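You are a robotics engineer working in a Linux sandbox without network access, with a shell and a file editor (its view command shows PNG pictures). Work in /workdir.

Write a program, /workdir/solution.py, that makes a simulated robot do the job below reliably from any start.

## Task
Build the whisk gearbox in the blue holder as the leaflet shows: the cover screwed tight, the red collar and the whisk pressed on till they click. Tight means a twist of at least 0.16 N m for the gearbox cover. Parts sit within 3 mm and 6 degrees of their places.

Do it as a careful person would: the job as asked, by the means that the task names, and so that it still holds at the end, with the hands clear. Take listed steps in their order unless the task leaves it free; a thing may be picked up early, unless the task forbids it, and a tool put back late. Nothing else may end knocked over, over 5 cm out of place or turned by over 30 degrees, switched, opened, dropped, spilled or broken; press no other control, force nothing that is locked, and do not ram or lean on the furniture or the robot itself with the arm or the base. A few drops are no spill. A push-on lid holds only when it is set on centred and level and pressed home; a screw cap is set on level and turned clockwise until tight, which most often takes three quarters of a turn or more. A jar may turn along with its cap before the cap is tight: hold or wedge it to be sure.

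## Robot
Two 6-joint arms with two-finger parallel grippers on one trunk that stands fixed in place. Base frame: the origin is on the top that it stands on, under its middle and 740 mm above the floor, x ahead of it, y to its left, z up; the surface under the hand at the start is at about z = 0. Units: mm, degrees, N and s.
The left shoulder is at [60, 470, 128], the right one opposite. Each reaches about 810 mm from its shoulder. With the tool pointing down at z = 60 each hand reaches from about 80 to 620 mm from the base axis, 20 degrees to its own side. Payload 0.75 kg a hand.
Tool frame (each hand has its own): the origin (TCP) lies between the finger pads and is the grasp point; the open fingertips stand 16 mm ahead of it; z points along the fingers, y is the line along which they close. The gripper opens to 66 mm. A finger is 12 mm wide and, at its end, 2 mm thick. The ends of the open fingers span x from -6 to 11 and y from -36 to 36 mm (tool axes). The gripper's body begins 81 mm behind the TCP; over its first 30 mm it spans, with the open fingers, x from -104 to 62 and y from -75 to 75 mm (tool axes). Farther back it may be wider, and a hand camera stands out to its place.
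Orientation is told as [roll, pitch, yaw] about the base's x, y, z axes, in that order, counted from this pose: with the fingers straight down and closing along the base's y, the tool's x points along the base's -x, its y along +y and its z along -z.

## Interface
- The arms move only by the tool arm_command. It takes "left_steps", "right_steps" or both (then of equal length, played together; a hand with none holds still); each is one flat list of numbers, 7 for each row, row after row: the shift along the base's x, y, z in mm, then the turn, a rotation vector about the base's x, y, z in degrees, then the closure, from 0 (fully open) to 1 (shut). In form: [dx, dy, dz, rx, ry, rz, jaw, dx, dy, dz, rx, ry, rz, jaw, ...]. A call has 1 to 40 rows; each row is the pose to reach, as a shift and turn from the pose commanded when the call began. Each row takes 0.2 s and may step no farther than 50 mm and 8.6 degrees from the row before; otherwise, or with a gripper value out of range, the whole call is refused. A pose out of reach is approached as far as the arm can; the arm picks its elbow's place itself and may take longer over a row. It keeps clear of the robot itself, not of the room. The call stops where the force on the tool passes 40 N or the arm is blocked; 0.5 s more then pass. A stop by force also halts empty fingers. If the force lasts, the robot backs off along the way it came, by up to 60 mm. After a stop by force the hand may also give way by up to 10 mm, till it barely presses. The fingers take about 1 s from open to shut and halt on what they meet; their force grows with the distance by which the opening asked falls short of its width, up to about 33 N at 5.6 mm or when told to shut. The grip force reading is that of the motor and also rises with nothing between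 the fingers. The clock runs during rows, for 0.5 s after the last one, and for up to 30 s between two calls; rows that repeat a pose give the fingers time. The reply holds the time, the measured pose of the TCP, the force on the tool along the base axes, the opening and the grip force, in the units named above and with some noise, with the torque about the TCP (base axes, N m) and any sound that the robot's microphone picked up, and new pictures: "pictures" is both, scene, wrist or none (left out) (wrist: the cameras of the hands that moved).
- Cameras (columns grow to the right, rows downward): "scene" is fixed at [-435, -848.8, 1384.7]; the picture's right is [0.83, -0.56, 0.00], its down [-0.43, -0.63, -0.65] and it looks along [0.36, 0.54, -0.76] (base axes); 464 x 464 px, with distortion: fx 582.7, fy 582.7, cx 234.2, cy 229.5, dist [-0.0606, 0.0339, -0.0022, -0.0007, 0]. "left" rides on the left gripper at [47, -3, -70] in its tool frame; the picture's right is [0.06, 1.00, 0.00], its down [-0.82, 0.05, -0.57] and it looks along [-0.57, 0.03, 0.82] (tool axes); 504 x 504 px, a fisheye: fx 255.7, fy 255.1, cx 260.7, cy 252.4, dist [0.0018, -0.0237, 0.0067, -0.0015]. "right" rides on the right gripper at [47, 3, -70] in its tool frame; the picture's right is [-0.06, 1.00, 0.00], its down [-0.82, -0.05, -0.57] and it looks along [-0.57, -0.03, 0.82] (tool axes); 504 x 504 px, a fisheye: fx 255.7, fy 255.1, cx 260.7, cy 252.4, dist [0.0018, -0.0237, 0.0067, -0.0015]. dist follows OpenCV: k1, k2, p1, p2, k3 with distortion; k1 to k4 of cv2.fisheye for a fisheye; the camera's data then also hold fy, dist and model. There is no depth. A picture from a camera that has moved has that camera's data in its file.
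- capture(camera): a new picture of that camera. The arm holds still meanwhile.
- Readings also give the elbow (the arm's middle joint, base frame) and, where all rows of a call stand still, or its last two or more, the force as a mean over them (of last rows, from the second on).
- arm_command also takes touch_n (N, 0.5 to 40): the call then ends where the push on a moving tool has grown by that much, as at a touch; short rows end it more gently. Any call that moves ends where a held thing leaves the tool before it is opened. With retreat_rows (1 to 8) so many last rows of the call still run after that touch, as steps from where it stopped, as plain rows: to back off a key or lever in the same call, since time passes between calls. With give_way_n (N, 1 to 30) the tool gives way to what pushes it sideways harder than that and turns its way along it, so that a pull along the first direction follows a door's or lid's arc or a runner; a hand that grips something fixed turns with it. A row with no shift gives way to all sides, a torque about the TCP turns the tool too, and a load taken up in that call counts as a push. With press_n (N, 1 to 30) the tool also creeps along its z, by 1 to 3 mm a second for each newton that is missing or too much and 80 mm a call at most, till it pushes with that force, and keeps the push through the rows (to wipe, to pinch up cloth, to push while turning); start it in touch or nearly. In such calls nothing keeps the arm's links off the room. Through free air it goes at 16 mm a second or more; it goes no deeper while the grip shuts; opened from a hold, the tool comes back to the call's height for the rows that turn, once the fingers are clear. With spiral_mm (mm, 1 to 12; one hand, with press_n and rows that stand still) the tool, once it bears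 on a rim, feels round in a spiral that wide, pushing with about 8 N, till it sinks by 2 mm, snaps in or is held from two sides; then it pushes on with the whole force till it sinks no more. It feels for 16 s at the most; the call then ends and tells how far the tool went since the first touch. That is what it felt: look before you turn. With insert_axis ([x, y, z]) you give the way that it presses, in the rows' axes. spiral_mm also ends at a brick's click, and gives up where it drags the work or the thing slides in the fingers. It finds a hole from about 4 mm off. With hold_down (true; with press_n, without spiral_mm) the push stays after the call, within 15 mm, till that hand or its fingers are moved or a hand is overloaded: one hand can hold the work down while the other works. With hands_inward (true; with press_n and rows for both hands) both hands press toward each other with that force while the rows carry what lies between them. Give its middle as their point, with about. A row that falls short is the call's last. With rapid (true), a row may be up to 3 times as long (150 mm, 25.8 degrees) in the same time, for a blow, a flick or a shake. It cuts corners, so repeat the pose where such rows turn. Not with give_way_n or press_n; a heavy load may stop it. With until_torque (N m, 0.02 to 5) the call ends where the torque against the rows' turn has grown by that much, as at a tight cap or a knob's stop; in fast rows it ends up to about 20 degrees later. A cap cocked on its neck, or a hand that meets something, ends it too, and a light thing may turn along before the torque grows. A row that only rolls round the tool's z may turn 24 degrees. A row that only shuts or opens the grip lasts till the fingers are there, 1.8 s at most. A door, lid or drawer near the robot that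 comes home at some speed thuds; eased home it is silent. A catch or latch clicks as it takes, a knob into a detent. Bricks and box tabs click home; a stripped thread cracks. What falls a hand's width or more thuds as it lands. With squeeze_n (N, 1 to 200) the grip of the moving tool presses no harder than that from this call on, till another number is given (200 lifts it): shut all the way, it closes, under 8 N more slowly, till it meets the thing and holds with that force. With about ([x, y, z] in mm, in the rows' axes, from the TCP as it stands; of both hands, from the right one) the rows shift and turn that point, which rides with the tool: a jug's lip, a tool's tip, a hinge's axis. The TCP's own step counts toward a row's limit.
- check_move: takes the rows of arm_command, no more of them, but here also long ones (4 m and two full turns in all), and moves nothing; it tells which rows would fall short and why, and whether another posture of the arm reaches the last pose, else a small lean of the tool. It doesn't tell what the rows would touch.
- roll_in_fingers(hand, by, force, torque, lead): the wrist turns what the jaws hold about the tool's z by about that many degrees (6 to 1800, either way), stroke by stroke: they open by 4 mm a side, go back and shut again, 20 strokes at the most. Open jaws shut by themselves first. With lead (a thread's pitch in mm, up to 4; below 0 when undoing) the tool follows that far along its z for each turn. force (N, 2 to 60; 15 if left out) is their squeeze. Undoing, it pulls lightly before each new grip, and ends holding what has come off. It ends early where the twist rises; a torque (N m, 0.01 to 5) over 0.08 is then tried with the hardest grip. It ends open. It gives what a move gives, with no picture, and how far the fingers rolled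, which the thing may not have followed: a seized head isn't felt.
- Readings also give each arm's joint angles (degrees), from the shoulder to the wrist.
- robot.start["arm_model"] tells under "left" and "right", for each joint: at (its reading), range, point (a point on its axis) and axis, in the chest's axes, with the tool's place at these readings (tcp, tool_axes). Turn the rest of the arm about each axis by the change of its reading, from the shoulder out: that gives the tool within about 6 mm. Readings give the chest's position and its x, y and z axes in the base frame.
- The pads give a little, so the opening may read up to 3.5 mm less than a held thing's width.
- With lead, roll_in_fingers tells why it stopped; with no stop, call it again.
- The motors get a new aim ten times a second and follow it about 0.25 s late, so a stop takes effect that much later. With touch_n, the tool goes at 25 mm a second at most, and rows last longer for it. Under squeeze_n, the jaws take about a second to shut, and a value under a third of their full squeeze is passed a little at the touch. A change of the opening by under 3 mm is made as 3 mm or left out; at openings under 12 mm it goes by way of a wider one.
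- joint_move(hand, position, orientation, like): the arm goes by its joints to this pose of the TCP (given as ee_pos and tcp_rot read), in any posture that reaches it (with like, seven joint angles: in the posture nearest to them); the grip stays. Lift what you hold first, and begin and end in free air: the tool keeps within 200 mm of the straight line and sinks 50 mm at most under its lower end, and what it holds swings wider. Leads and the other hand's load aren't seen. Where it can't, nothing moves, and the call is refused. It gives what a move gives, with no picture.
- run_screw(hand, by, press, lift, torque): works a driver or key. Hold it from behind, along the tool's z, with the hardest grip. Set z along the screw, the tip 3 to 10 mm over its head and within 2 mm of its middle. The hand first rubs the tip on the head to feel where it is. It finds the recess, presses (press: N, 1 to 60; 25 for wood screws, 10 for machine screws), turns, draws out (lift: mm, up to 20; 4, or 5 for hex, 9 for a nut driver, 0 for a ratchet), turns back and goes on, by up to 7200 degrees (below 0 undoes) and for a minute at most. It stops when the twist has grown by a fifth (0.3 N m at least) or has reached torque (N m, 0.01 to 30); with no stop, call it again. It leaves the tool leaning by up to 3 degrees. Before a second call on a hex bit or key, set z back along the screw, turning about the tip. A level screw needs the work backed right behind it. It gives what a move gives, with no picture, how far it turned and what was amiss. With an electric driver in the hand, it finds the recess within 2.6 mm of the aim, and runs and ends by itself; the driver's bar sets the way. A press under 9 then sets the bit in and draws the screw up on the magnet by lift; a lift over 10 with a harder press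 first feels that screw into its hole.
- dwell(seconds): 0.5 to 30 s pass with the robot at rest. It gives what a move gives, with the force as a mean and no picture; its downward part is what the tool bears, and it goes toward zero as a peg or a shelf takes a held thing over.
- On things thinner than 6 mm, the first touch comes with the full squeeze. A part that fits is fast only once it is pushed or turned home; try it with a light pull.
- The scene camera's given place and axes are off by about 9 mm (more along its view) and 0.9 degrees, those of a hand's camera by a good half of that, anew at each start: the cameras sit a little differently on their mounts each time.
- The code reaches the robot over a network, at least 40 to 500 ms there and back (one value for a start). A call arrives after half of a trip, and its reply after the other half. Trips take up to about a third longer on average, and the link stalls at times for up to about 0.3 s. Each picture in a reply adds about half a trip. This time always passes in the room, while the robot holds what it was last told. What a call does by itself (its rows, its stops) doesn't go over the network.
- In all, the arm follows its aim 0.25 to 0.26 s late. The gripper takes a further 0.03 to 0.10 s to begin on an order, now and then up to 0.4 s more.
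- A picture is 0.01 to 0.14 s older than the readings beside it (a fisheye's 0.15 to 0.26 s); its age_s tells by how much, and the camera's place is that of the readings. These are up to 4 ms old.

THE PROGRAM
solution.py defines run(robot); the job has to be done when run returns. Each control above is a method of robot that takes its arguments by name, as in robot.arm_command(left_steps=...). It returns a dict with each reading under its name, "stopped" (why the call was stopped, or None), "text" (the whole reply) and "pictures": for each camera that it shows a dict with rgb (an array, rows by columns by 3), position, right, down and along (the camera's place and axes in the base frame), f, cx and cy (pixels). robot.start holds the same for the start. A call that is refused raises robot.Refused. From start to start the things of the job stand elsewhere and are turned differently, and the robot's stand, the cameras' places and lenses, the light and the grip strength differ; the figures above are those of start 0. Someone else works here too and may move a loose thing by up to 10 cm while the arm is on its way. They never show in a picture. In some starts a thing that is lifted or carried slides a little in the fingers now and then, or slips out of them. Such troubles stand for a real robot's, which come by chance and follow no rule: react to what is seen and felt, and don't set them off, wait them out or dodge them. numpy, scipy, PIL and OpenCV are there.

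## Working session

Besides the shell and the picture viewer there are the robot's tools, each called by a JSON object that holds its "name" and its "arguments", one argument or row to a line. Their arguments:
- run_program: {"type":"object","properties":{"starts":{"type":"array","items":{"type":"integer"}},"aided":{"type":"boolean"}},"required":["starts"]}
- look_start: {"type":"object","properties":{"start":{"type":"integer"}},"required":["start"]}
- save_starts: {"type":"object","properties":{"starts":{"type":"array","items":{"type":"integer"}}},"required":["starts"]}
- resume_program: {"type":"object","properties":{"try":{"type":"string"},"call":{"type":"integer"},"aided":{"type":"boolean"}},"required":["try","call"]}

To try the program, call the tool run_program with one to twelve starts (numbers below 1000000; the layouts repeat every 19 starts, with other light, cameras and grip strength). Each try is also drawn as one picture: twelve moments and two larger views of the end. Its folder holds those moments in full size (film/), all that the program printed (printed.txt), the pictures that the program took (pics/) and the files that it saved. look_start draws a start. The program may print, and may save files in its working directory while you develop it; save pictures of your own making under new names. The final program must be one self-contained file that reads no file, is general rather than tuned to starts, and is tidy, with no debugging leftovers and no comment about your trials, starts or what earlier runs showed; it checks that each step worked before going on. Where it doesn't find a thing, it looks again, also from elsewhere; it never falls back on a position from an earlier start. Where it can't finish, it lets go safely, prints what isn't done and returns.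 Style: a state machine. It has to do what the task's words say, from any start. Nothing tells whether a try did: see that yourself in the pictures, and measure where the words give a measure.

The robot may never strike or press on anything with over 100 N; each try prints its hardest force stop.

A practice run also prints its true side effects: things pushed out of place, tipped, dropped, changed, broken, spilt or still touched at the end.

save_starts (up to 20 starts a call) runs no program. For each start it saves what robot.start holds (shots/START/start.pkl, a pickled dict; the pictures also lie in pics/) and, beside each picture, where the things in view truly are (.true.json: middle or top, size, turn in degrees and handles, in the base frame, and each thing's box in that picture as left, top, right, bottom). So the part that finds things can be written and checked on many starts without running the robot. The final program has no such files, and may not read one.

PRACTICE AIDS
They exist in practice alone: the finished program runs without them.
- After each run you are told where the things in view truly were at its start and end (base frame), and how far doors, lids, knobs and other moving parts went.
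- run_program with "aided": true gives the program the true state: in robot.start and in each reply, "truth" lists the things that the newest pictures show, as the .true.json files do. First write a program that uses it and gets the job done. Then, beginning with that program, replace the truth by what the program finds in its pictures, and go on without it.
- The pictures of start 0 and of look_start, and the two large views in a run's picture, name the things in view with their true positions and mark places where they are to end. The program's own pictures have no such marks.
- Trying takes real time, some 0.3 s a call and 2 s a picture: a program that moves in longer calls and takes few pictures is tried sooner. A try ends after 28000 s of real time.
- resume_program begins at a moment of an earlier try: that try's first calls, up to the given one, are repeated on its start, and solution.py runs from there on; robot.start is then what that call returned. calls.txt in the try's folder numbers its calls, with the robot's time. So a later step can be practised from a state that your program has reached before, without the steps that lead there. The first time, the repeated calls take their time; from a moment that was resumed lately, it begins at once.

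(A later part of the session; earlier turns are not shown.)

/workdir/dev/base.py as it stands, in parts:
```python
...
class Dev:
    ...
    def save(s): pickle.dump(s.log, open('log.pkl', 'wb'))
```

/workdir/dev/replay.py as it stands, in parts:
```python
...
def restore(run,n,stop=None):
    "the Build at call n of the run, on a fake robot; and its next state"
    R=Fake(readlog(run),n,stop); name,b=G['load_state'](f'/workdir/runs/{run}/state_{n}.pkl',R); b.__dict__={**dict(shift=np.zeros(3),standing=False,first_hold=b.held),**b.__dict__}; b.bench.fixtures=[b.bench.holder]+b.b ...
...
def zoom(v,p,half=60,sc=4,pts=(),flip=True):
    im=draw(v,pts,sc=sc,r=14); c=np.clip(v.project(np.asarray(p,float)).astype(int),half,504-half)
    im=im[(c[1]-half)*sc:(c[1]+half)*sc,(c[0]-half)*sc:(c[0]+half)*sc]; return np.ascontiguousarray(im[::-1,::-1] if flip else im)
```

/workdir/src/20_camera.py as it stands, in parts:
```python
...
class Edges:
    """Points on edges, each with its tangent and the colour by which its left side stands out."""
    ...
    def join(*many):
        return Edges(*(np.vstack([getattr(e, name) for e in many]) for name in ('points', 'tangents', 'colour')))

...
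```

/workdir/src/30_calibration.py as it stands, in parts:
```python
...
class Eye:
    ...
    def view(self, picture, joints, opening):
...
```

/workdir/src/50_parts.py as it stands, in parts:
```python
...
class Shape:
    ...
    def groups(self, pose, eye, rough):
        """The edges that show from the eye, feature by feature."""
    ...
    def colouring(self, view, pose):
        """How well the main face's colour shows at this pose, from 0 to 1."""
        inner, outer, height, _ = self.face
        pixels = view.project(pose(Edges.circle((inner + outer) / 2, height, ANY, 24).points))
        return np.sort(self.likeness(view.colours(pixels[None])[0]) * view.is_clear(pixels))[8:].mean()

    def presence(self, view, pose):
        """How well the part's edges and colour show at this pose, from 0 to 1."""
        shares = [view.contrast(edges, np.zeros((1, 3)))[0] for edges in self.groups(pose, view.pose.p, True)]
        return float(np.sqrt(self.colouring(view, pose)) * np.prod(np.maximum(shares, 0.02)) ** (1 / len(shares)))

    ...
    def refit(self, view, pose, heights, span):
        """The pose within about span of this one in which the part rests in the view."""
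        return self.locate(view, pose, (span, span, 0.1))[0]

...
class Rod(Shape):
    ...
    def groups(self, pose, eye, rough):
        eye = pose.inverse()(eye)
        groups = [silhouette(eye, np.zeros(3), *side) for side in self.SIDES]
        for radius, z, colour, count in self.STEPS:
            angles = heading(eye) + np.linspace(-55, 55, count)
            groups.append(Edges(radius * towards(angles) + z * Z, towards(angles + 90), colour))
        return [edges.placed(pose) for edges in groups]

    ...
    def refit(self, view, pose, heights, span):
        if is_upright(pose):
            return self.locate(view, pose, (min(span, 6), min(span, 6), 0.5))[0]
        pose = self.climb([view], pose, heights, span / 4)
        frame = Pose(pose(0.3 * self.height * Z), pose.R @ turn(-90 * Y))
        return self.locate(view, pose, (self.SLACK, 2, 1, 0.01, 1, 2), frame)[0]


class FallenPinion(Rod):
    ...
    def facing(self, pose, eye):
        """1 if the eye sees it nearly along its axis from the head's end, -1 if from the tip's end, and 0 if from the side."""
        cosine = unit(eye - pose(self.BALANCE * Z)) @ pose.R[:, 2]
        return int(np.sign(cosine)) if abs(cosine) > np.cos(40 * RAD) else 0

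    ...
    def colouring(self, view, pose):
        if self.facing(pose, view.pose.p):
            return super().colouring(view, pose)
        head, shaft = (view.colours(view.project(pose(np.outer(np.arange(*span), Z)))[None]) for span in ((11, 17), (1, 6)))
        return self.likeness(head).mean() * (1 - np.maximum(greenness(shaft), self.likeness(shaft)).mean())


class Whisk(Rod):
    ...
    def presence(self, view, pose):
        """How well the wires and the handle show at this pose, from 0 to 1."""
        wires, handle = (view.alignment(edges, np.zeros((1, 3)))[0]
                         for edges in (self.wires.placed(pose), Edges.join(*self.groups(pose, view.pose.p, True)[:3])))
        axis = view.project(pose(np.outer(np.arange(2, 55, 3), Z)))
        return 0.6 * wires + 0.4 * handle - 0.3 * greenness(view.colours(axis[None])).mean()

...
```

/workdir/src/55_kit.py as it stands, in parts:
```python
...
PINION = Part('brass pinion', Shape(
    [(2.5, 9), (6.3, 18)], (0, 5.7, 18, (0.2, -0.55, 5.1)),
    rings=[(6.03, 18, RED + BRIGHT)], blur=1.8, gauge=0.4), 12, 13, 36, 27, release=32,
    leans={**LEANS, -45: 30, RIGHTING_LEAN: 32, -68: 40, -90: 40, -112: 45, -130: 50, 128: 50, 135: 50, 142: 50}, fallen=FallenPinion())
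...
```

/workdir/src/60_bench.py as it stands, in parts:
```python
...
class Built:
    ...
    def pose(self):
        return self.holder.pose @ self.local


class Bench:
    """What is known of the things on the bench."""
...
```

{"name": "run_program", "arguments": {
  "starts": [1,2,6,7,8,10,13,16],
  "aided": true
}}

```text
start 1: the program ran to its end; ended at 378 s after 122 calls; force stops 0; side effects: none; picture: runs/035_start1/film.png
truly, at the start (base frame, mm): brass pinion middle [413.0, -211.0, 9.0], turned 154.0 degrees; yellow bell gear middle [208.0, -237.0, 17.0], turned -101.0 degrees; pin deck middle [189.0, -335.0, 17.0], turned -101.0 degrees; spindle gear middle [301.0, -255.0, 24.0], turned -101.0 degrees; brass bush middle [248.0, 237.0, 9.0], turned -123.0 degrees; spindle bearing middle [212.0, 183.0, 8.0], turned -123.0 degrees; white planet gear middle [143.0, 305.0, 9.0], turned -123.0 degrees; black planet gear middle [196.0, 271.0, 9.0], turned -123.0 degrees; white planet gear middle [108.0, 250.0, 9.0], turned -123.0 degrees; black planet gear middle [160.0, 216.0, 9.0], turned -123.0 degrees; white planet gear middle [73.0, 196.0, 9.0], turned -123.0 degrees; black planet gear middle [125.0, 162.0, 9.0], turned -123.0 degrees; gearbox cover middle [282.0, -353.0, 38.0], turned -101.0 degrees; nose collar middle [177.0, 128.0, 9.0], turned -123.0 degrees; wire whisk middle [291.0, -158.0, 15.0], turned -104.0 degrees; gear base middle [200.0, -40.0, 26.0], turned -90.0 degrees
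truly, at the end (base frame, mm): 
Trouble: the brass pinion is not where it was seen
Trouble: the brass pinion has fallen over
Trouble: the brass pinion is not where it was seen
Trouble: the brass pinion has fallen over
Trouble: the brass pinion is not where it was seen
Trouble: the brass pinion has fallen over
Trouble: the fingers shut to 0 mm on the brass pinion
Trouble: the brass pinion has fallen over
Trouble: the brass pinion is not where it was seen
Trouble: the brass pinion has fallen over
Trouble: the brass pinion is not where it was seen
Trouble: the brass pinion has fallen over
Trouble: the brass pinion is not where it was seen
Trouble: the brass pinion has fallen over
Trouble: the brass pinion is not where it was seen
Not done: set the brass pinion, set the white planet gear, set the white planet gear, set the white planet gear, set the yellow bell gear, set the pin deck, set the black planet gear, set the black planet gear, set the black planet gear, set the spindle gear, set the brass bush, set the spindle bearing, set the gearbox cover, set the nose collar, set the wire whisk

start 2: the program ran to its end; ended at 183 s after 54 calls; force stops 0; side effects: none; picture: runs/035_start2/film.png
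truly, at the start (base frame, mm): brass pinion middle [162.0, -147.0, 9.0], turned -139.0 degrees; yellow bell gear middle [258.0, -210.0, 17.0], turned -85.0 degrees; pin deck middle [266.0, -310.0, 17.0], turned -85.0 degrees; spindle gear middle [352.0, -202.0, 24.0], turned -85.0 degrees; brass bush middle [337.0, 323.0, 9.0], turned -92.0 degrees; spindle bearing middle [334.0, 258.0, 8.0], turned -92.0 degrees; white planet gear middle [213.0, 328.0, 9.0], turned -92.0 degrees; black planet gear middle [275.0, 326.0, 9.0], turned -92.0 degrees; white planet gear middle [210.0, 263.0, 9.0], turned -92.0 degrees; black planet gear middle [272.0, 261.0, 9.0], turned -92.0 degrees; white planet gear middle [208.0, 198.0, 9.0], turned -92.0 degrees; black planet gear middle [270.0, 196.0, 9.0], turned -92.0 degrees; gearbox cover middle [361.0, -302.0, 38.0], turned -85.0 degrees; nose collar middle [332.0, 194.0, 9.0], turned -92.0 degrees; wire whisk middle [358.0, 39.0, 15.0], turned -91.0 degrees; white gear tray middle [307.0, -256.0, 8.0], turned -85.0 degrees
truly, at the end (base frame, mm): brass pinion middle [250.0, 10.0, 36.0], turned -150.0 degrees; yellow bell gear middle [258.0, -210.0, 17.0], turned -85.0 degrees; pin deck middle [266.0, -310.0, 17.0], turned -85.0 degrees; spindle gear middle [352.0, -202.0, 24.0], turned -85.0 degrees; brass bush middle [337.0, 323.0, 9.0], turned -92.0 degrees; spindle bearing middle [334.0, 258.0, 8.0], turned -92.0 degrees; white planet gear middle [213.0, 328.0, 9.0], turned -92.0 degrees; black planet gear middle [275.0, 326.0, 9.0], turned -92.0 degrees; white planet gear middle [210.0, 263.0, 9.0], turned -92.0 degrees; black planet gear middle [272.0, 261.0, 9.0], turned -92.0 degrees; white planet gear middle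 [208.0, 198.0, 9.0], turned -92.0 degrees; black planet gear middle [270.0, 196.0, 9.0], turned -92.0 degrees; gearbox cover middle [361.0, -302.0, 38.0], turned -85.0 degrees; nose collar middle [332.0, 194.0, 9.0], turned -92.0 degrees; wire whisk middle [358.0, 39.0, 15.0], turned -91.0 degrees; gear base middle [250.0, 10.0, 26.0], turned -90.0 degrees
Trouble: the brass pinion is not where it was seen
Trouble: the brass pinion has fallen over

start 6: the program ran to its end; ended at 627 s after 187 calls; force stops 0; side effects: none; picture: runs/035_start6/film.png
truly, at the start (base frame, mm): brass pinion middle [377.0, 267.0, 9.0], turned 56.0 degrees; yellow bell gear middle [188.0, -247.0, 17.0], turned -82.0 degrees; pin deck middle [201.0, -346.0, 17.0], turned -82.0 degrees; spindle gear middle [282.0, -234.0, 24.0], turned -82.0 degrees; brass bush middle [267.0, 309.0, 9.0], turned -79.0 degrees; spindle bearing middle [280.0, 246.0, 8.0], turned -79.0 degrees; white planet gear middle [146.0, 285.0, 9.0], turned -79.0 degrees; black planet gear middle [206.0, 297.0, 9.0], turned -79.0 degrees; white planet gear middle [158.0, 221.0, 9.0], turned -79.0 degrees; black planet gear middle [219.0, 233.0, 9.0], turned -79.0 degrees; white planet gear middle [171.0, 157.0, 9.0], turned -79.0 degrees; black planet gear middle [232.0, 170.0, 9.0], turned -79.0 degrees; gearbox cover middle [296.0, -333.0, 38.0], turned -82.0 degrees; nose collar middle [293.0, 182.0, 9.0], turned -79.0 degrees; wire whisk middle [175.0, -121.0, 15.0], turned -132.0 degrees; whisk block middle [325.0, -40.0, 9.0], turned -90.0 degrees
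truly, at the end (base frame, mm): brass pinion middle [183.0, -45.0, 45.0], turned 152.0 degrees; yellow bell gear middle [188.0, -247.0, 17.0], turned -82.0 degrees; pin deck middle [201.0, -346.0, 17.0], turned -82.0 degrees; spindle gear middle [282.0, -234.0, 24.0], turned -82.0 degrees; brass bush middle [267.0, 309.0, 9.0], turned -79.0 degrees; spindle bearing middle [280.0, 246.0, 8.0], turned -79.0 degrees; white planet gear middle [146.0, 285.0, 9.0], turned -79.0 degrees; black planet gear middle [206.0, 297.0, 9.0], turned -79.0 degrees; white planet gear middle [158.0, 221.0, 9.0], turned -79.0 degrees; black planet gear middle [219.0, 233.0, 9.0], turned -79.0 degrees; white planet gear middle [171.0, 157.0, 9.0], turned -79.0 degrees; black planet gear middle [232.0, 170.0, 9.0], turned -79.0 degrees; gearbox cover middle [296.0, -333.0, 38.0], turned -82.0 degrees; nose collar middle [293.0, 182.0, 9.0], turned -79.0 degrees; wire whisk middle [175.0, -121.0, 15.0], turned -132.0 degrees; white gear tray middle [239.0, -290.0, 8.0], turned -82.0 degrees
Trouble: the brass pinion is not where it was seen
Trouble: the brass pinion has fallen over
Trouble: stopped in row 3 (left hand): the held thing left the tool; the commanded pose is now the measured one
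Trouble: the brass pinion has fallen over
Trouble: the brass pinion is not in its place
Trouble: no hand can take the brass pinion
Trouble: the brass pinion is not clearly to be seen anywhere
Trouble: no hand can take the brass pinion
Trouble: the brass pinion is not clearly to be seen anywhere
Not done: set the brass pinion, set the white planet gear, set the white planet gear, set the white planet gear, set the yellow bell gear, set the pin deck, set the black planet gear, set the black planet gear, set the black planet gear, set the spindle gear, set the brass bush, set the spindle bearing, set the gearbox cover, set the nose collar, set the wire whisk

start 7: the program ran to its end; ended at 785 s after 240 calls; force stops 0; side effects: none; picture: runs/035_start7/film.png
truly, at the start (base frame, mm): brass pinion middle [298.0, 62.0, 9.0], turned 93.0 degrees; yellow bell gear middle [225.0, -177.0, 17.0], turned -126.0 degrees; pin deck middle [166.0, -257.0, 17.0], turned -126.0 degrees; spindle gear middle [302.0, -233.0, 24.0], turned -126.0 degrees; brass bush middle [372.0, 300.0, 9.0], turned -90.0 degrees; spindle bearing middle [372.0, 235.0, 8.0], turned -90.0 degrees; white planet gear middle [248.0, 300.0, 9.0], turned -90.0 degrees; black planet gear middle [310.0, 300.0, 9.0], turned -90.0 degrees; white planet gear middle [248.0, 235.0, 9.0], turned -90.0 degrees; black planet gear middle [310.0, 235.0, 9.0], turned -90.0 degrees; white planet gear middle [248.0, 170.0, 9.0], turned -90.0 degrees; black planet gear middle [310.0, 170.0, 9.0], turned -90.0 degrees; gearbox cover middle [243.0, -313.0, 38.0], turned -126.0 degrees; nose collar middle [372.0, 170.0, 9.0], turned -90.0 degrees; wire whisk middle [126.0, 12.0, 15.0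], turned 158.0 degrees; blue gear tray middle [310.0, 235.0, 8.0], turned -90.0 degrees
truly, at the end (base frame, mm): brass pinion middle [241.0, 11.0, 42.0], turned -85.0 degrees; yellow bell gear middle [223.0, -178.0, 17.0], turned -124.0 degrees; pin deck middle [166.0, -257.0, 17.0], turned -126.0 degrees; spindle gear middle [302.0, -233.0, 24.0], turned -126.0 degrees; brass bush middle [372.0, 300.0, 9.0], turned -90.0 degrees; spindle bearing middle [372.0, 235.0, 8.0], turned -90.0 degrees; white planet gear middle [248.0, 300.0, 9.0], turned -90.0 degrees; black planet gear middle [310.0, 300.0, 9.0], turned -90.0 degrees; white planet gear middle [248.0, 235.0, 9.0], turned -90.0 degrees; black planet gear middle [310.0, 235.0, 9.0], turned -90.0 degrees; white planet gear middle [248.0, 170.0, 9.0], turned -90.0 degrees; black planet gear middle [310.0, 170.0, 9.0], turned -90.0 degrees; gearbox cover middle [243.0, -313.0, 38.0], turned -126.0 degrees; nose collar middle [372.0, 170.0, 9.0], turned -90.0 degrees; wire whisk middle [126.0, 12.0, 15.0], turned 158.0 degrees; white gear tray middle [232.0, -244.0, 8.0], turned -126.0 degrees
Trouble: the brass pinion is not where it was seen
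Trouble: the brass pinion has fallen over
Trouble: the brass pinion has tilted in the fingers
Trouble: the brass pinion is not in its place
Trouble: no hand can take the brass pinion
Trouble: no hand can take the brass pinion
Trouble: no hand can take the brass pinion
Trouble: the brass pinion is not where it was seen
Trouble: the brass pinion is not where it was seen
Trouble: the fingers shut to 0 mm on the brass pinion
Trouble: no hand can take the brass pinion
Trouble: the brass pinion is not clearly to be seen anywhere

start 8: the program ran to its end; ended at 218 s after 58 calls; force stops 0; side effects: none; picture: runs/035_start8/film.png
truly, at the start (base frame, mm): brass pinion middle [123.0, -81.0, 9.0], turned 138.0 degrees; yellow bell gear middle [267.0, -314.0, 17.0], turned -79.0 degrees; pin deck middle [286.0, -412.0, 17.0], turned -79.0 degrees; spindle gear middle [361.0, -297.0, 24.0], turned -79.0 degrees; brass bush middle [340.0, 240.0, 9.0], turned -92.0 degrees; spindle bearing middle [337.0, 175.0, 8.0], turned -92.0 degrees; white planet gear middle [216.0, 246.0, 9.0], turned -92.0 degrees; black planet gear middle [278.0, 243.0, 9.0], turned -92.0 degrees; white planet gear middle [213.0, 181.0, 9.0], turned -92.0 degrees; black planet gear middle [275.0, 178.0, 9.0], turned -92.0 degrees; white planet gear middle [211.0, 116.0, 9.0], turned -92.0 degrees; black planet gear middle [273.0, 113.0, 9.0], turned -92.0 degrees; gearbox cover middle [379.0, -395.0, 38.0], turned -79.0 degrees; nose collar middle [335.0, 110.0, 9.0], turned -92.0 degrees; wire whisk middle [21.0, -205.0, 15.0], turned -168.0 degrees; blue gear tray middle [275.0, 178.0, 8.0], turned -92.0 degrees
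truly, at the end (base frame, mm): brass pinion middle [250.0, -90.0, 36.0], turned -103.0 degrees; yellow bell gear middle [267.0, -314.0, 17.0], turned -79.0 degrees; pin deck middle [286.0, -412.0, 17.0], turned -79.0 degrees; spindle gear middle [361.0, -297.0, 24.0], turned -79.0 degrees; brass bush middle [340.0, 240.0, 9.0], turned -92.0 degrees; spindle bearing middle [337.0, 175.0, 8.0], turned -92.0 degrees; white planet gear middle [216.0, 246.0, 9.0], turned -92.0 degrees; black planet gear middle [278.0, 243.0, 9.0], turned -92.0 degrees; white planet gear middle [213.0, 181.0, 9.0], turned -92.0 degrees; black planet gear middle [275.0, 178.0, 9.0], turned -92.0 degrees; white planet gear middle [211.0, 116.0, 9.0], turned -92.0 degrees; black planet gear middle [273.0, 113.0, 9.0], turned -92.0 degrees; gearbox cover middle [379.0, -395.0, 38.0], turned -79.0 degrees; nose collar middle [335.0, 110.0, 9.0], turned -92.0 degrees; wire whisk middle [21.0, -205.0, 15.0], turned -168.0 degrees; gear base middle [250.0, -90.0, 26.0], turned -90.0 degrees
Trouble: the brass pinion is not where it was seen
Trouble: the brass pinion has fallen over

start 10: the program ran to its end; ended at 622 s after 206 calls; force stops 0; side effects: none; picture: runs/035_start10/film.png
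truly, at the start (base frame, mm): brass pinion middle [450.0, 160.0, 9.0], turned -124.0 degrees; yellow bell gear middle [243.0, -200.0, 17.0], turned -84.0 degrees; pin deck middle [252.0, -300.0, 17.0], turned -84.0 degrees; spindle gear middle [337.0, -191.0, 24.0], turned -84.0 degrees; brass bush middle [358.0, 339.0, 9.0], turned -82.0 degrees; spindle bearing middle [368.0, 275.0, 8.0], turned -82.0 degrees; white planet gear middle [236.0, 321.0, 9.0], turned -82.0 degrees; black planet gear middle [297.0, 330.0, 9.0], turned -82.0 degrees; white planet gear middle [245.0, 257.0, 9.0], turned -82.0 degrees; black planet gear middle [306.0, 266.0, 9.0], turned -82.0 degrees; white planet gear middle [254.0, 193.0, 9.0], turned -82.0 degrees; black planet gear middle [315.0, 201.0, 9.0], turned -82.0 degrees; gearbox cover middle [347.0, -290.0, 38.0], turned -84.0 degrees; nose collar middle [377.0, 210.0, 9.0], turned -82.0 degrees; wire whisk middle [405.0, 2.0, 24.0], turned -40.0 degrees; blue gear tray middle [306.0, 266.0, 8.0], turned -82.0 degrees
truly, at the end (base frame, mm): brass pinion middle [240.0, 4.0, 42.0], turned 100.0 degrees; yellow bell gear middle [242.0, -200.0, 17.0], turned -84.0 degrees; pin deck middle [252.0, -300.0, 17.0], turned -84.0 degrees; spindle gear middle [337.0, -191.0, 24.0], turned -84.0 degrees; brass bush middle [358.0, 339.0, 9.0], turned -82.0 degrees; spindle bearing middle [368.0, 275.0, 8.0], turned -82.0 degrees; white planet gear middle [236.0, 321.0, 9.0], turned -82.0 degrees; black planet gear middle [297.0, 330.0, 9.0], turned -82.0 degrees; white planet gear middle [245.0, 257.0, 9.0], turned -82.0 degrees; black planet gear middle [306.0, 266.0, 9.0], turned -82.0 degrees; white planet gear middle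 [254.0, 193.0, 9.0], turned -82.0 degrees; black planet gear middle [315.0, 201.0, 9.0], turned -82.0 degrees; gearbox cover middle [347.0, -290.0, 38.0], turned -84.0 degrees; nose collar middle [377.0, 210.0, 9.0], turned -82.0 degrees; wire whisk middle [405.0, 2.0, 24.0], turned -40.0 degrees; white gear tray middle [292.0, -245.0, 8.0], turned -84.0 degrees
Trouble: the brass pinion is not where it was seen
Trouble: the fingers shut to 0 mm on the brass pinion
Trouble: the fingers shut to 0 mm on the brass pinion
Trouble: the brass pinion has fallen over
Trouble: the brass pinion is not in its place
Trouble: the brass pinion is not clearly to be seen anywhere

start 13: the program ran to its end; ended at 197 s after 60 calls; force stops 0; side effects: none; picture: runs/035_start13/film.png
truly, at the start (base frame, mm): brass pinion middle [444.0, -14.0, 9.0], turned -167.0 degrees; yellow bell gear middle [148.0, -212.0, 17.0], turned -70.0 degrees; pin deck middle [182.0, -306.0, 17.0], turned -70.0 degrees; spindle gear middle [238.0, -180.0, 24.0], turned -70.0 degrees; brass bush middle [306.0, 318.0, 9.0], turned -109.0 degrees; spindle bearing middle [285.0, 257.0, 8.0], turned -109.0 degrees; white planet gear middle [189.0, 359.0, 9.0], turned -109.0 degrees; black planet gear middle [247.0, 338.0, 9.0], turned -109.0 degrees; white planet gear middle [168.0, 297.0, 9.0], turned -109.0 degrees; black planet gear middle [226.0, 277.0, 9.0], turned -109.0 degrees; white planet gear middle [146.0, 236.0, 9.0], turned -109.0 degrees; black planet gear middle [205.0, 215.0, 9.0], turned -109.0 degrees; gearbox cover middle [271.0, -274.0, 38.0], turned -70.0 degrees; nose collar middle [264.0, 195.0, 9.0], turned -109.0 degrees; wire whisk middle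 [425.0, -173.0, 15.0], turned 38.0 degrees; whisk block middle [375.0, 10.0, 9.0], turned -90.0 degrees
truly, at the end (base frame, mm): brass pinion middle [250.0, 10.0, 36.0], turned 45.0 degrees; yellow bell gear middle [148.0, -212.0, 17.0], turned -70.0 degrees; pin deck middle [182.0, -306.0, 17.0], turned -70.0 degrees; spindle gear middle [238.0, -180.0, 24.0], turned -70.0 degrees; brass bush middle [306.0, 318.0, 9.0], turned -109.0 degrees; spindle bearing middle [285.0, 257.0, 8.0], turned -109.0 degrees; white planet gear middle [189.0, 359.0, 9.0], turned -109.0 degrees; black planet gear middle [247.0, 338.0, 9.0], turned -109.0 degrees; white planet gear middle [168.0, 297.0, 9.0], turned -109.0 degrees; black planet gear middle [226.0, 277.0, 9.0], turned -109.0 degrees; white planet gear middle [146.0, 236.0, 9.0], turned -109.0 degrees; black planet gear middle [205.0, 215.0, 9.0], turned -109.0 degrees; gearbox cover middle [271.0, -274.0, 38.0], turned -70.0 degrees; nose collar middle [264.0, 195.0, 9.0], turned -109.0 degrees; wire whisk middle [425.0, -173.0, 15.0], turned 38.0 degrees; gear base middle [250.0, 11.0, 26.0], turned -90.0 degrees
Trouble: the brass pinion is not where it was seen
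Trouble: the brass pinion has fallen over

start 16: the program ran to its end; ended at 630 s after 198 calls; force stops 1, the hardest at 40 N; side effects: none; picture: runs/035_start16/film.png
truly, at the start (base frame, mm): brass pinion middle [361.0, 7.0, 9.0], turned -162.0 degrees; yellow bell gear middle [210.0, -307.0, 17.0], turned -74.0 degrees; pin deck middle [238.0, -403.0, 17.0], turned -74.0 degrees; spindle gear middle [301.0, -281.0, 24.0], turned -74.0 degrees; brass bush middle [292.0, 241.0, 9.0], turned -99.0 degrees; spindle bearing middle [282.0, 177.0, 8.0], turned -99.0 degrees; white planet gear middle [169.0, 260.0, 9.0], turned -99.0 degrees; black planet gear middle [231.0, 251.0, 9.0], turned -99.0 degrees; white planet gear middle [159.0, 196.0, 9.0], turned -99.0 degrees; black planet gear middle [220.0, 187.0, 9.0], turned -99.0 degrees; white planet gear middle [149.0, 132.0, 9.0], turned -99.0 degrees; black planet gear middle [210.0, 122.0, 9.0], turned -99.0 degrees; gearbox cover middle [329.0, -377.0, 38.0], turned -74.0 degrees; nose collar middle [272.0, 113.0, 9.0], turned -99.0 degrees; wire whisk middle [346.0, -132.0, 24.0], turned 138.0 degrees; whisk block middle [375.0, -90.0, 9.0], turned -90.0 degrees
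truly, at the end (base frame, mm): brass pinion middle [240.0, -90.0, 42.0], turned -96.0 degrees; yellow bell gear middle [210.0, -307.0, 17.0], turned -74.0 degrees; pin deck middle [238.0, -403.0, 17.0], turned -74.0 degrees; spindle gear middle [301.0, -281.0, 24.0], turned -74.0 degrees; brass bush middle [292.0, 241.0, 9.0], turned -99.0 degrees; spindle bearing middle [282.0, 177.0, 8.0], turned -99.0 degrees; white planet gear middle [169.0, 260.0, 9.0], turned -99.0 degrees; black planet gear middle [231.0, 251.0, 9.0], turned -99.0 degrees; white planet gear middle [159.0, 196.0, 9.0], turned -99.0 degrees; black planet gear middle [220.0, 187.0, 9.0], turned -99.0 degrees; white planet gear middle [149.0, 132.0, 9.0], turned -99.0 degrees; black planet gear middle [210.0, 122.0, 9.0], turned -99.0 degrees; gearbox cover middle [329.0, -377.0, 38.0], turned -74.0 degrees; nose collar middle [272.0, 113.0, 9.0], turned -99.0 degrees; wire whisk middle [346.0, -132.0, 24.0], turned 138.0 degrees; white gear tray middle [267.0, -342.0, 8.0], turned -74.0 degrees
Trouble: the brass pinion is not where it was seen
Trouble: the brass pinion has fallen over
Trouble: the fingers shut to 0 mm on the brass pinion
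Trouble: the brass pinion has fallen over
Trouble: the brass pinion is not in its place
Trouble: the brass pinion is not where it was seen
Trouble: no hand can take the brass pinion
Trouble: the brass pinion is not clearly to be seen anywhere
Trouble: no hand can take the brass pinion
Trouble: the brass pinion is not where it was seen
Trouble: stopped in row 18 (left hand): the force on the tool passed its limit at 40 N (the readings are from after the stop); the commanded pose is now the measured one
Trouble: stopped in row 9 (left hand): the arm was blocked (hand on something outside); the commanded pose is now the measured one
Not done: set the brass pinion, set the white planet gear, set the white planet gear, set the white planet gear, set the yellow bell gear, set the pin deck, set the black planet gear, set the black planet gear, set the black planet gear, set the spindle gear, set the brass bush, set the spindle bearing, set the gearbox cover, set the nose collar, set the wire whisk
```

```bash
cd /workdir; for s in 6 7 10 16; do echo "== $s"; grep -v "search\|cpu\|back_off" runs/035_start$s/out.txt | sed -n '6,60p' | cut -c1-200 | sed 's/brass pinion//; s/  */ /g' | awk '{print} /not in its place/{exit}'; done; echo == 1;  grep -v "search\|cpu\|back_off" runs/035_start1/out.txt | sed -n '6,16p' | cut -c1-200 | sed 's/brass pinion//; s/  */ /g'
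```

```text
== 6
 35 t 126.4 carry l op 25.9 F[ 4.6 -5. 3.4] lean1 miss[ 50.4 335.7 139.1] held[-4.2 -0.1 24.9] tilt37.2 TRUE[390, 334, 6] z-1 tilt90 yaw-81 
37 TROUBLE in approach the is not where it was seen presence0.01 NO
 38 t 137.8 approach l op 30.1 F[ 0.2 -0.8 2.6] lean38 at[373.5 264.9 1.3] TRUE[390, 334, 6] z-1 tilt90 yaw-81 
42 TROUBLE in approach the has fallen over presence0.43
 46 t 175.8 approach l op 30.1 F[ 0.7 -0.4 3.8] lean5 at[382.5 330.7 7. ] lying12 TRUE[390, 334, 6] z-1 tilt90 yaw-81 presence0.63 
 47 t 178.1 close_in l op 30.1 F[-0.2 0.1 2.7] lean5 at[382.5 330.7 7. ] lying12 TRUE[390, 334, 6] z-1 tilt90 yaw-81 presence0.19 NO 
 49 t 182.3 grasp l op 9.2 F[ 2.9 -0.6 7.3] lean5 held[-6.7 0. 16.2] INDIRECT TRUE[390, 334, 6] z-2 tilt90 yaw-77 
51 TROUBLE in put_down stopped in row 3 (left hand): the held thing left the tool; the commanded pose is now the measured one
 52 t 187.4 approach l op 0.0 F[ 1.4 -0.1 0.3] lean5 at[382.5 330.7 7. ] lying12 TRUE[390, 335, 6] z-2 tilt90 yaw-77 
56 TROUBLE in approach the has fallen over presence0.43
 60 t 223.7 approach l op 30.1 F[ 2.2 -0.3 2.9] lean38 at[379.6 335.6 5.1] lying0 TRUE[390, 335, 6] z-2 tilt90 yaw-77 presence0.85 
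 61 t 225.8 close_in l op 30.1 F[12.2 -2.5 -3.2] lean39 at[379.6 335.6 5.1] lying0 TRUE[390, 335, 6] z-2 tilt90 yaw-77 presence0.85 
 63 t 229.3 grasp l op 10.1 F[11.2 -3.3 0.2] lean38 held[-7.7 0.2 24. ] TRUE[389, 337, 6] z-3 tilt87 yaw-94 
 66 t 244.8 carry l op 10.1 F[ 2.1 -3.3 3.2] lean52 miss[ 0.1 1.1 14.7] held[-7.7 0.2 24. ] tilt0.7 TRUE[200, -38, 63] z53 tilt3 yaw60 
 68 t 248.2 aim l op 10.1 F[ 9.5 -14.7 -2.8] miss[0.6 0.3 2.7] held[-8.8 0.4 27. ] tilt0.2 TRUE[203, -40, 52] z43 tilt3 yaw60 
 69 t 250.1 land l op 10.1 F[-2.2 4.4 4.4] miss[-0.3 1. -4.8] held[-8.8 0.4 27. ] tilt0.5 TRUE[202, -39, 45] z36 tilt3 yaw60 
72 TROUBLE in release the is not in its place bras[-1.3 3.5 -0. ]fit0.27 showing0.06
== 7
 34 t 122.7 carry l op 26.1 F[ 4.7 -3.4 3. ] lean1 miss[ 2.6 286.9 139.5] held[-4.5 -0.2 26.1] tilt37.7 TRUE[259, 90, 6] z-1 tilt90 yaw-94 
36 TROUBLE in approach the is not where it was seen presence0.01 NO
 38 t 135.4 approach l op 30.1 F[-12.4 10.6 -0.3] lean38 at[290.7 61.4 -1.6] TRUE[259, 90, 6] z-1 tilt90 yaw-94 
42 TROUBLE in approach the has fallen over presence0.55
 45 t 166.9 approach l op 18.2 F[ 1.9 -0.9 2.3] lean38 at[243.7 88.6 5.3] lying0 TRUE[259, 90, 6] z-1 tilt90 yaw-94 presence0.69 
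 46 t 169.1 close_in l op 18.2 F[ 8.2 -7.7 -2.1] lean38 at[243.7 88.3 5.9] lying0 TRUE[259, 90, 6] z-1 tilt90 yaw-94 presence0.67 
 48 t 172.5 grasp l op 9.9 F[ 8. -8.9 -0.2] lean38 held[-6. 0. 23.3] TRUE[258, 90, 6] z-1 tilt90 yaw-89 
 50 t 182.3 carry l op 9.9 F[-2.8 4.7 1.3] lean52 miss[ 1. 0.2 15. ] held[-6. 0. 23.3] tilt0.6 TRUE[251, 10, 61] z52 tilt0 yaw164 
 51 t 184.4 aim l op 9.9 F[ 7.5 -7.9 0.3] miss[ 1.6 -1.7 12. ] held[-5.6 -0. 23. ] tilt0.2 TRUE[252, 8, 58] z49 tilt1 yaw164 
 52 t 186.0 lift_again l op 9.9 F[ 11.9 -15.5 -2.8] miss[ 0.8 -0.7 12.1] held[-5.6 -0. 23. ] tilt0.5 TRUE[251, 9, 57] z47 tilt1 yaw163 
52 TROUBLE in aim the has tilted in the fingers
 59 t 205.8 put_down l op 25.9 F[-1.1 -0.5 -4.8] lean37 at[104. 164.6 6.3] lying60 TRUE[112, 177, 6] z-1 tilt90 yaw-30 
 61 t 211.6 approach l op 30.1 F[1.8 0. 3.8] lean52 at[101. 166.3 3.7] lying60 TRUE[112, 177, 6] z-1 tilt90 yaw-30 presence0.76 
 62 t 213.8 close_in l op 30.1 F[1.6 0. 3.6] lean52 at[101.4 166.2 4.2] lying60 TRUE[112, 177, 6] z-1 tilt90 yaw-30 presence0.71 
 64 t 217.6 grasp l op 9.9 F[-2.8 3.8 2.9] lean52 held[-3.2 0.1 23.8] TRUE[113, 177, 6] z-1 tilt91 yaw-32 
 66 t 226.7 carry l op 9.9 F[ 1.4 -2.2 3.4] lean38 miss[ 1.2 -0.1 13.2] held[-3.2 0.1 23.8] tilt0.7 TRUE[251, 10, 61] z52 tilt1 yaw165 
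 68 t 230.0 aim l op 9.9 F[ 11.1 -15.3 -1.7] miss[-0.5 -0.2 0.2] held[-4. 0.2 27.2] tilt0.2 TRUE[251, 10, 51] z42 tilt1 yaw165 
 69 t 231.8 land l op 9.9 F[ 1.7 -0.9 2.9] miss[ 0.5 0.5 -3. ] held[-4. 0.2 27.2] tilt0.3 TRUE[252, 10, 48] z39 tilt1 yaw165 
72 TROUBLE in release the is not in its place bras[-3.8 -3.1 0. ]fit0.23 showing0.11
== 10
 34 t 115.5 carry l op 25.9 F[ 5.2 -4.7 1.7] lean1 miss[-16.2 293.4 140.4] held[11.6 0.7 25.3] tilt38.8 TRUE[494, 254, 6] z-2 tilt90 yaw15 
36 TROUBLE in approach the is not where it was seen presence0.01 NO
 37 t 124.6 approach l op 29.8 F[-1.2 -1.1 3.1] lean38 at[449.4 163.7 -1.3] TRUE[494, 254, 6] z-2 tilt90 yaw15 
 43 t 145.7 approach l op 29.8 F[ 0.1 -1.4 2.5] lean38 at[ 237.1 -170. 4.9] TRUE[494, 254, 6] z-2 tilt90 yaw15 presence0.38 
 44 t 148.1 close_in l op 29.8 F[-4. 12.3 1. ] lean38 at[ 239.4 -170.5 4.4] TRUE[494, 254, 6] z-2 tilt90 yaw15 presence0.27 
47 TROUBLE in grasp the fingers shut to 0 mm on the 
 49 t 155.8 approach l op 0.0 F[ 5.1 -13.5 -2.9] lean39 at[ 239.4 -170.5 4.4] TRUE[494, 254, 6] z-2 tilt90 yaw15 
 83 t 264.3 approach r op 30.0 F[1.1 1.3 2.9] lean38 at[ 236.1 -181.6 5.8] TRUE[494, 254, 6] z-2 tilt90 yaw15 presence0.33 
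 84 t 266.8 close_in r op 30.0 F[ 4.2 10.5 -2.9] lean39 at[ 233.7 -184.4 8.5] TRUE[494, 254, 6] z-2 tilt90 yaw15 presence0.36 
86 TROUBLE in grasp the fingers shut to 0 mm on the 
 88 t 273.4 approach r op 0.0 F[ -3.1 -10.1 -0.5] lean38 at[ 233.7 -184.4 8.5] TRUE[494, 254, 6] z-2 tilt90 yaw15 
120 TROUBLE in approach the has fallen over presence0.67
 123 t 397.0 approach l op 30.0 F[ 1.6 -0.1 2.9] lean52 at[496.8 248. 6.8] lying105 TRUE[494, 254, 6] z-2 tilt90 yaw15 presence0.71 
 124 t 399.0 close_in l op 30.0 F[-6.6 1.9 2.8] lean52 at[497. 248.1 7.1] lying105 TRUE[494, 254, 6] z-2 tilt90 yaw15 presence0.68 
 127 t 403.2 grasp l op 10.0 F[-6.1 0.2 1.8] lean52 held[-7.5 0.7 31.5] TRUE[495, 254, 6] z-2 tilt90 yaw14 
 129 t 411.9 carry l op 10.0 F[ 0.4 -0.2 2. ] lean38 miss[ 2. -0.6 15.5] held[-7.5 0.7 31.5] tilt0.9 TRUE[253, 9, 66] z57 tilt1 yaw75 
 132 t 416.0 aim l op 10.0 F[ 3.8 -6.3 -1.8] miss[0.6 0.6 5.4] held[-7. 0.2 32. ] tilt0.3 TRUE[252, 11, 56] z47 tilt1 yaw75 
 133 t 418.0 land l op 10.0 F[0.5 0.2 5.9] miss[ 0.2 0.8 -6.2] held[-7. 0.2 32. ] tilt0.1 TRUE[252, 11, 45] z36 tilt1 yaw76 
136 TROUBLE in release the is not in its place bras[ 0.7 -1.7 -0. ]fit0.08 showing0.07
== 16
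 35 t 115.4 carry r op 26.1 F[4. 4.1 1.4] lean0 miss[ -2.2 -207. 140.6] held[-5.1 -0. 26.1] tilt37.8 TRUE[438, 8, 6] z-2 tilt90 yaw167 
37 TROUBLE in approach the is not where it was seen presence0.01 NO
 38 t 127.9 approach r op 30.0 F[-0.1 2.4 2.6] lean37 at[356.8 9.2 2.7] TRUE[438, 8, 6] z-2 tilt90 yaw167 
44 TROUBLE in approach the has fallen over presence0.39
 49 t 163.3 approach r op 30.0 F[2.8 1.4 3.7] lean37 at[442. 16.6 6. ] lying-120 TRUE[438, 8, 6] z-2 tilt90 yaw167 presence0.78 
 50 t 165.6 close_in r op 30.0 F[-6.9 -7.4 1.9] lean38 at[442. 16.6 6.2] lying-120 TRUE[438, 8, 6] z-2 tilt90 yaw167 presence0.82 
53 TROUBLE in grasp the fingers shut to 0 mm on the 
 55 t 173.3 approach r op 0.0 F[ 7.7 7.9 -4.8] lean40 at[442. 16.6 6.2] lying-120 TRUE[451, 13, 6] z-1 tilt90 yaw3 
59 TROUBLE in approach the has fallen over presence0.65
 62 t 199.3 approach r op 30.0 F[0.7 1.2 4.3] lean38 at[449.5 24.2 5.3] lying-90 TRUE[451, 13, 6] z-1 tilt90 yaw3 presence0.86 
 63 t 201.2 close_in r op 30.0 F[-8.5 -7.4 2. ] lean37 at[449.6 24.2 5.4] lying-90 TRUE[451, 13, 6] z-1 tilt90 yaw3 presence0.89 
 68 t 208.1 grasp r op 10.1 F[-5.6 -4.8 0.9] lean38 held[-6.9 -0.1 24.6] TRUE[451, 13, 6] z-1 tilt90 yaw1 
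 70 t 215.7 carry r op 10.1 F[1.7 1.1 3.5] lean52 miss[ 1.9 0.4 21.1] held[-6.9 -0.1 24.6] tilt0.8 TRUE[252, -90, 67] z58 tilt1 yaw-75 
 74 t 221.5 aim r op 10.1 F[1.6 2.2 2.1] miss[-0.1 -0.4 3.5] held[-8.3 0.2 28.6] tilt0.3 TRUE[253, -90, 53] z44 tilt1 yaw-75 
 75 t 223.6 land r op 10.1 F[0.8 0.1 3.9] miss[-0.4 -0.2 -4.1] held[-8.3 0.2 28.6] tilt0.3 TRUE[253, -90, 46] z37 tilt1 yaw-75 
78 TROUBLE in release the is not in its place bras[-1.8 -2.6 -0. ]fit0.15 showing0.09
== 1
 32 t 111.9 carry r op 25.9 F[5.6 4.7 3.4] lean1 miss[ 44. -257.3 140. ] held[-3.1 0.2 25.4] tilt37.0 TRUE[400, -116, 9] z0 tilt180 yaw-95 
34 TROUBLE in approach the is not where it was seen presence0.01 NO
 35 t 122.9 approach r op 29.8 F[0.5 0.4 1.7] lean37 at[ 417.6 -209.4 -0.5] TRUE[400, -116, 9] z0 tilt180 yaw-95 
39 TROUBLE in approach the has fallen over presence0.48
44 TROUBLE in approach the is not where it was seen presence0.03 NO
 46 t 159.5 approach l op 30.1 F[ 6.3 -9.5 -3.9] lean50 at[ 399.6 -113.5 22.8] lying-90 TRUE[400, -116, 9] z0 tilt180 yaw-95 
52 TROUBLE in approach the has fallen over presence0.50
55 TROUBLE in approach the is not where it was seen presence0.00 NO
 57 t 193.0 approach r op 29.8 F[ 6.5 2.9 -4.7] lean50 at[ 400.4 -113.6 19.1] lying-90 TRUE[400, -116, 9] z0 tilt180 yaw-95 
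61 TROUBLE in approach the has fallen over presence0.62
 64 t 218.5 approach r op 29.8 F[0.1 1.2 2.9] lean50 at[ 403.8 -117.2 18.6] lying-90 TRUE[400, -116, 9] z0 tilt180 yaw-95 presence0.38 
```

```bash
cd /workdir; grep -h "approach.*brass pinion.*presence\|close_in.*brass pinion.*presence" runs/03[1-5]*/out.txt | grep "tilt0 " | grep -o "presence[0-9.]*" | sort | uniq -c | awk '{printf "%s:%s ", substr($2,9), $1}'; echo; cat > /tmp/a.py <<'E'
import sys; sys.path.insert(0,'/workdir/dev')
from replay import *
from PIL import Image
F=PINION.fallen; ims=[]
_c=Bench.confirm
def spy(self,thing,view,span):
    p0=thing.pose; sh=thing.shape; p=sh.refit(view,p0,self.heights,span)
    im=zoom(view,p0(9*Z),75,2,Edges.join(*sh.groups(p,view.pose.p,False)).points[::2],False); ims.append(im)
    print(' refit',p0.p,p.p,'facing',F.facing(p,view.pose.p),'pres %.2f'%sh.presence(view,p),'col %.2f'%sh.colouring(view,p))
    return _c(self,thing,view,span)
Bench.confirm=spy
for run,ns in (('035_start1',(37,40,50,53,62,64)),('035_start6',(43,46)),('035_start10',(39,43)),('035_start16',(45,49))):
    for n in ns:
        ok=[k for k in range(n,n-4,-1) if os.path.exists(f'/workdir/runs/{run}/state_{k}.pkl')][0]; print(run,ok); k=len(ims)
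        b,st=restore(run,ok)
        try:
            while len(ims)==k: st=st()
        except (Trouble,Done) as t: print('  ',t)
while len(ims)%6: ims.append(ims[0]*0)
Image.fromarray(np.vstack([np.hstack(ims[i:i+6]) for i in range(0,len(ims),6)])).save('/workdir/v/a.png')
E
python /tmp/a.py
```

```text
0.27:1 0.33:1 0.34:1 0.45:1 0.46:1 0.49:3 0.53:1 0.58:1 0.59:1 0.60:1 0.61:2 0.62:1 0.63:1 0.64:2 0.65:2 0.66:1 0.67:2 0.68:4 0.69:4 0.71:4 0.72:3 0.73:4 0.74:4 0.75:4 0.76:5 0.77:3 0.78:1 0.79:3 0.80:4 0.81:2 0.83:3 0.86:3 0.87:6 0.88:1 0.89:3 0.90:9 0.91:3 0.92:1 0.93:1 0.95:2 0.96:1 
035_start1 37
 refit [ 401.2 -122.     0. ] [ 398.7 -112.8   -0. ] facing 1 pres 0.72 col 0.53
   the brass pinion has fallen over
035_start1 40
 refit [ 399.6 -113.5   22.8] [ 399.  -105.1   22.8] facing 0 pres 0.14 col 0.21
   the brass pinion is not where it was seen
035_start1 50
 refit [ 403.1 -118.3    0. ] [ 398.8 -112.2   -0. ] facing 1 pres 0.78 col 0.61
   the brass pinion has fallen over
035_start1 53
 refit [ 400.4 -113.6   19.1] [ 404.1 -117.8   19.1] facing 0 pres 0.20 col 0.47
   the brass pinion is not where it was seen
035_start1 62
 refit [ 400.4 -114.3   18.6] [ 403.8 -117.2   18.6] facing 0 pres 0.38 col 0.55
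035_start1 64
 refit [ 403.8 -117.2   18.6] [ 403.2 -117.5   18.6] facing 0 pres 0.36 col 0.42
035_start6 43
 refit [380.1 332.9   6.3] [382.5 330.7   7. ] facing 0 pres 0.63 col 0.76
035_start6 46
 refit [382.5 330.7   7. ] [382.3 330.1   6.9] facing 0 pres 0.19 col 0.70
035_start10 37
 refit [ 248.1 -164.1    4. ] [ 236.9 -171.8    4. ] facing 0 pres 0.38 col 0.58
035_start10 43
 refit [ 237.1 -170.     4.9] [ 239.2 -169.5    4.9] facing 0 pres 0.29 col 0.51
035_start16 45
 refit [443.8  15.5   6.3] [442.   16.6   6. ] facing 1 pres 0.78 col 0.78
035_start16 49
 refit [442.   16.6   6. ] [442.   16.6   6.2] facing 1 pres 0.82 col 0.84
```

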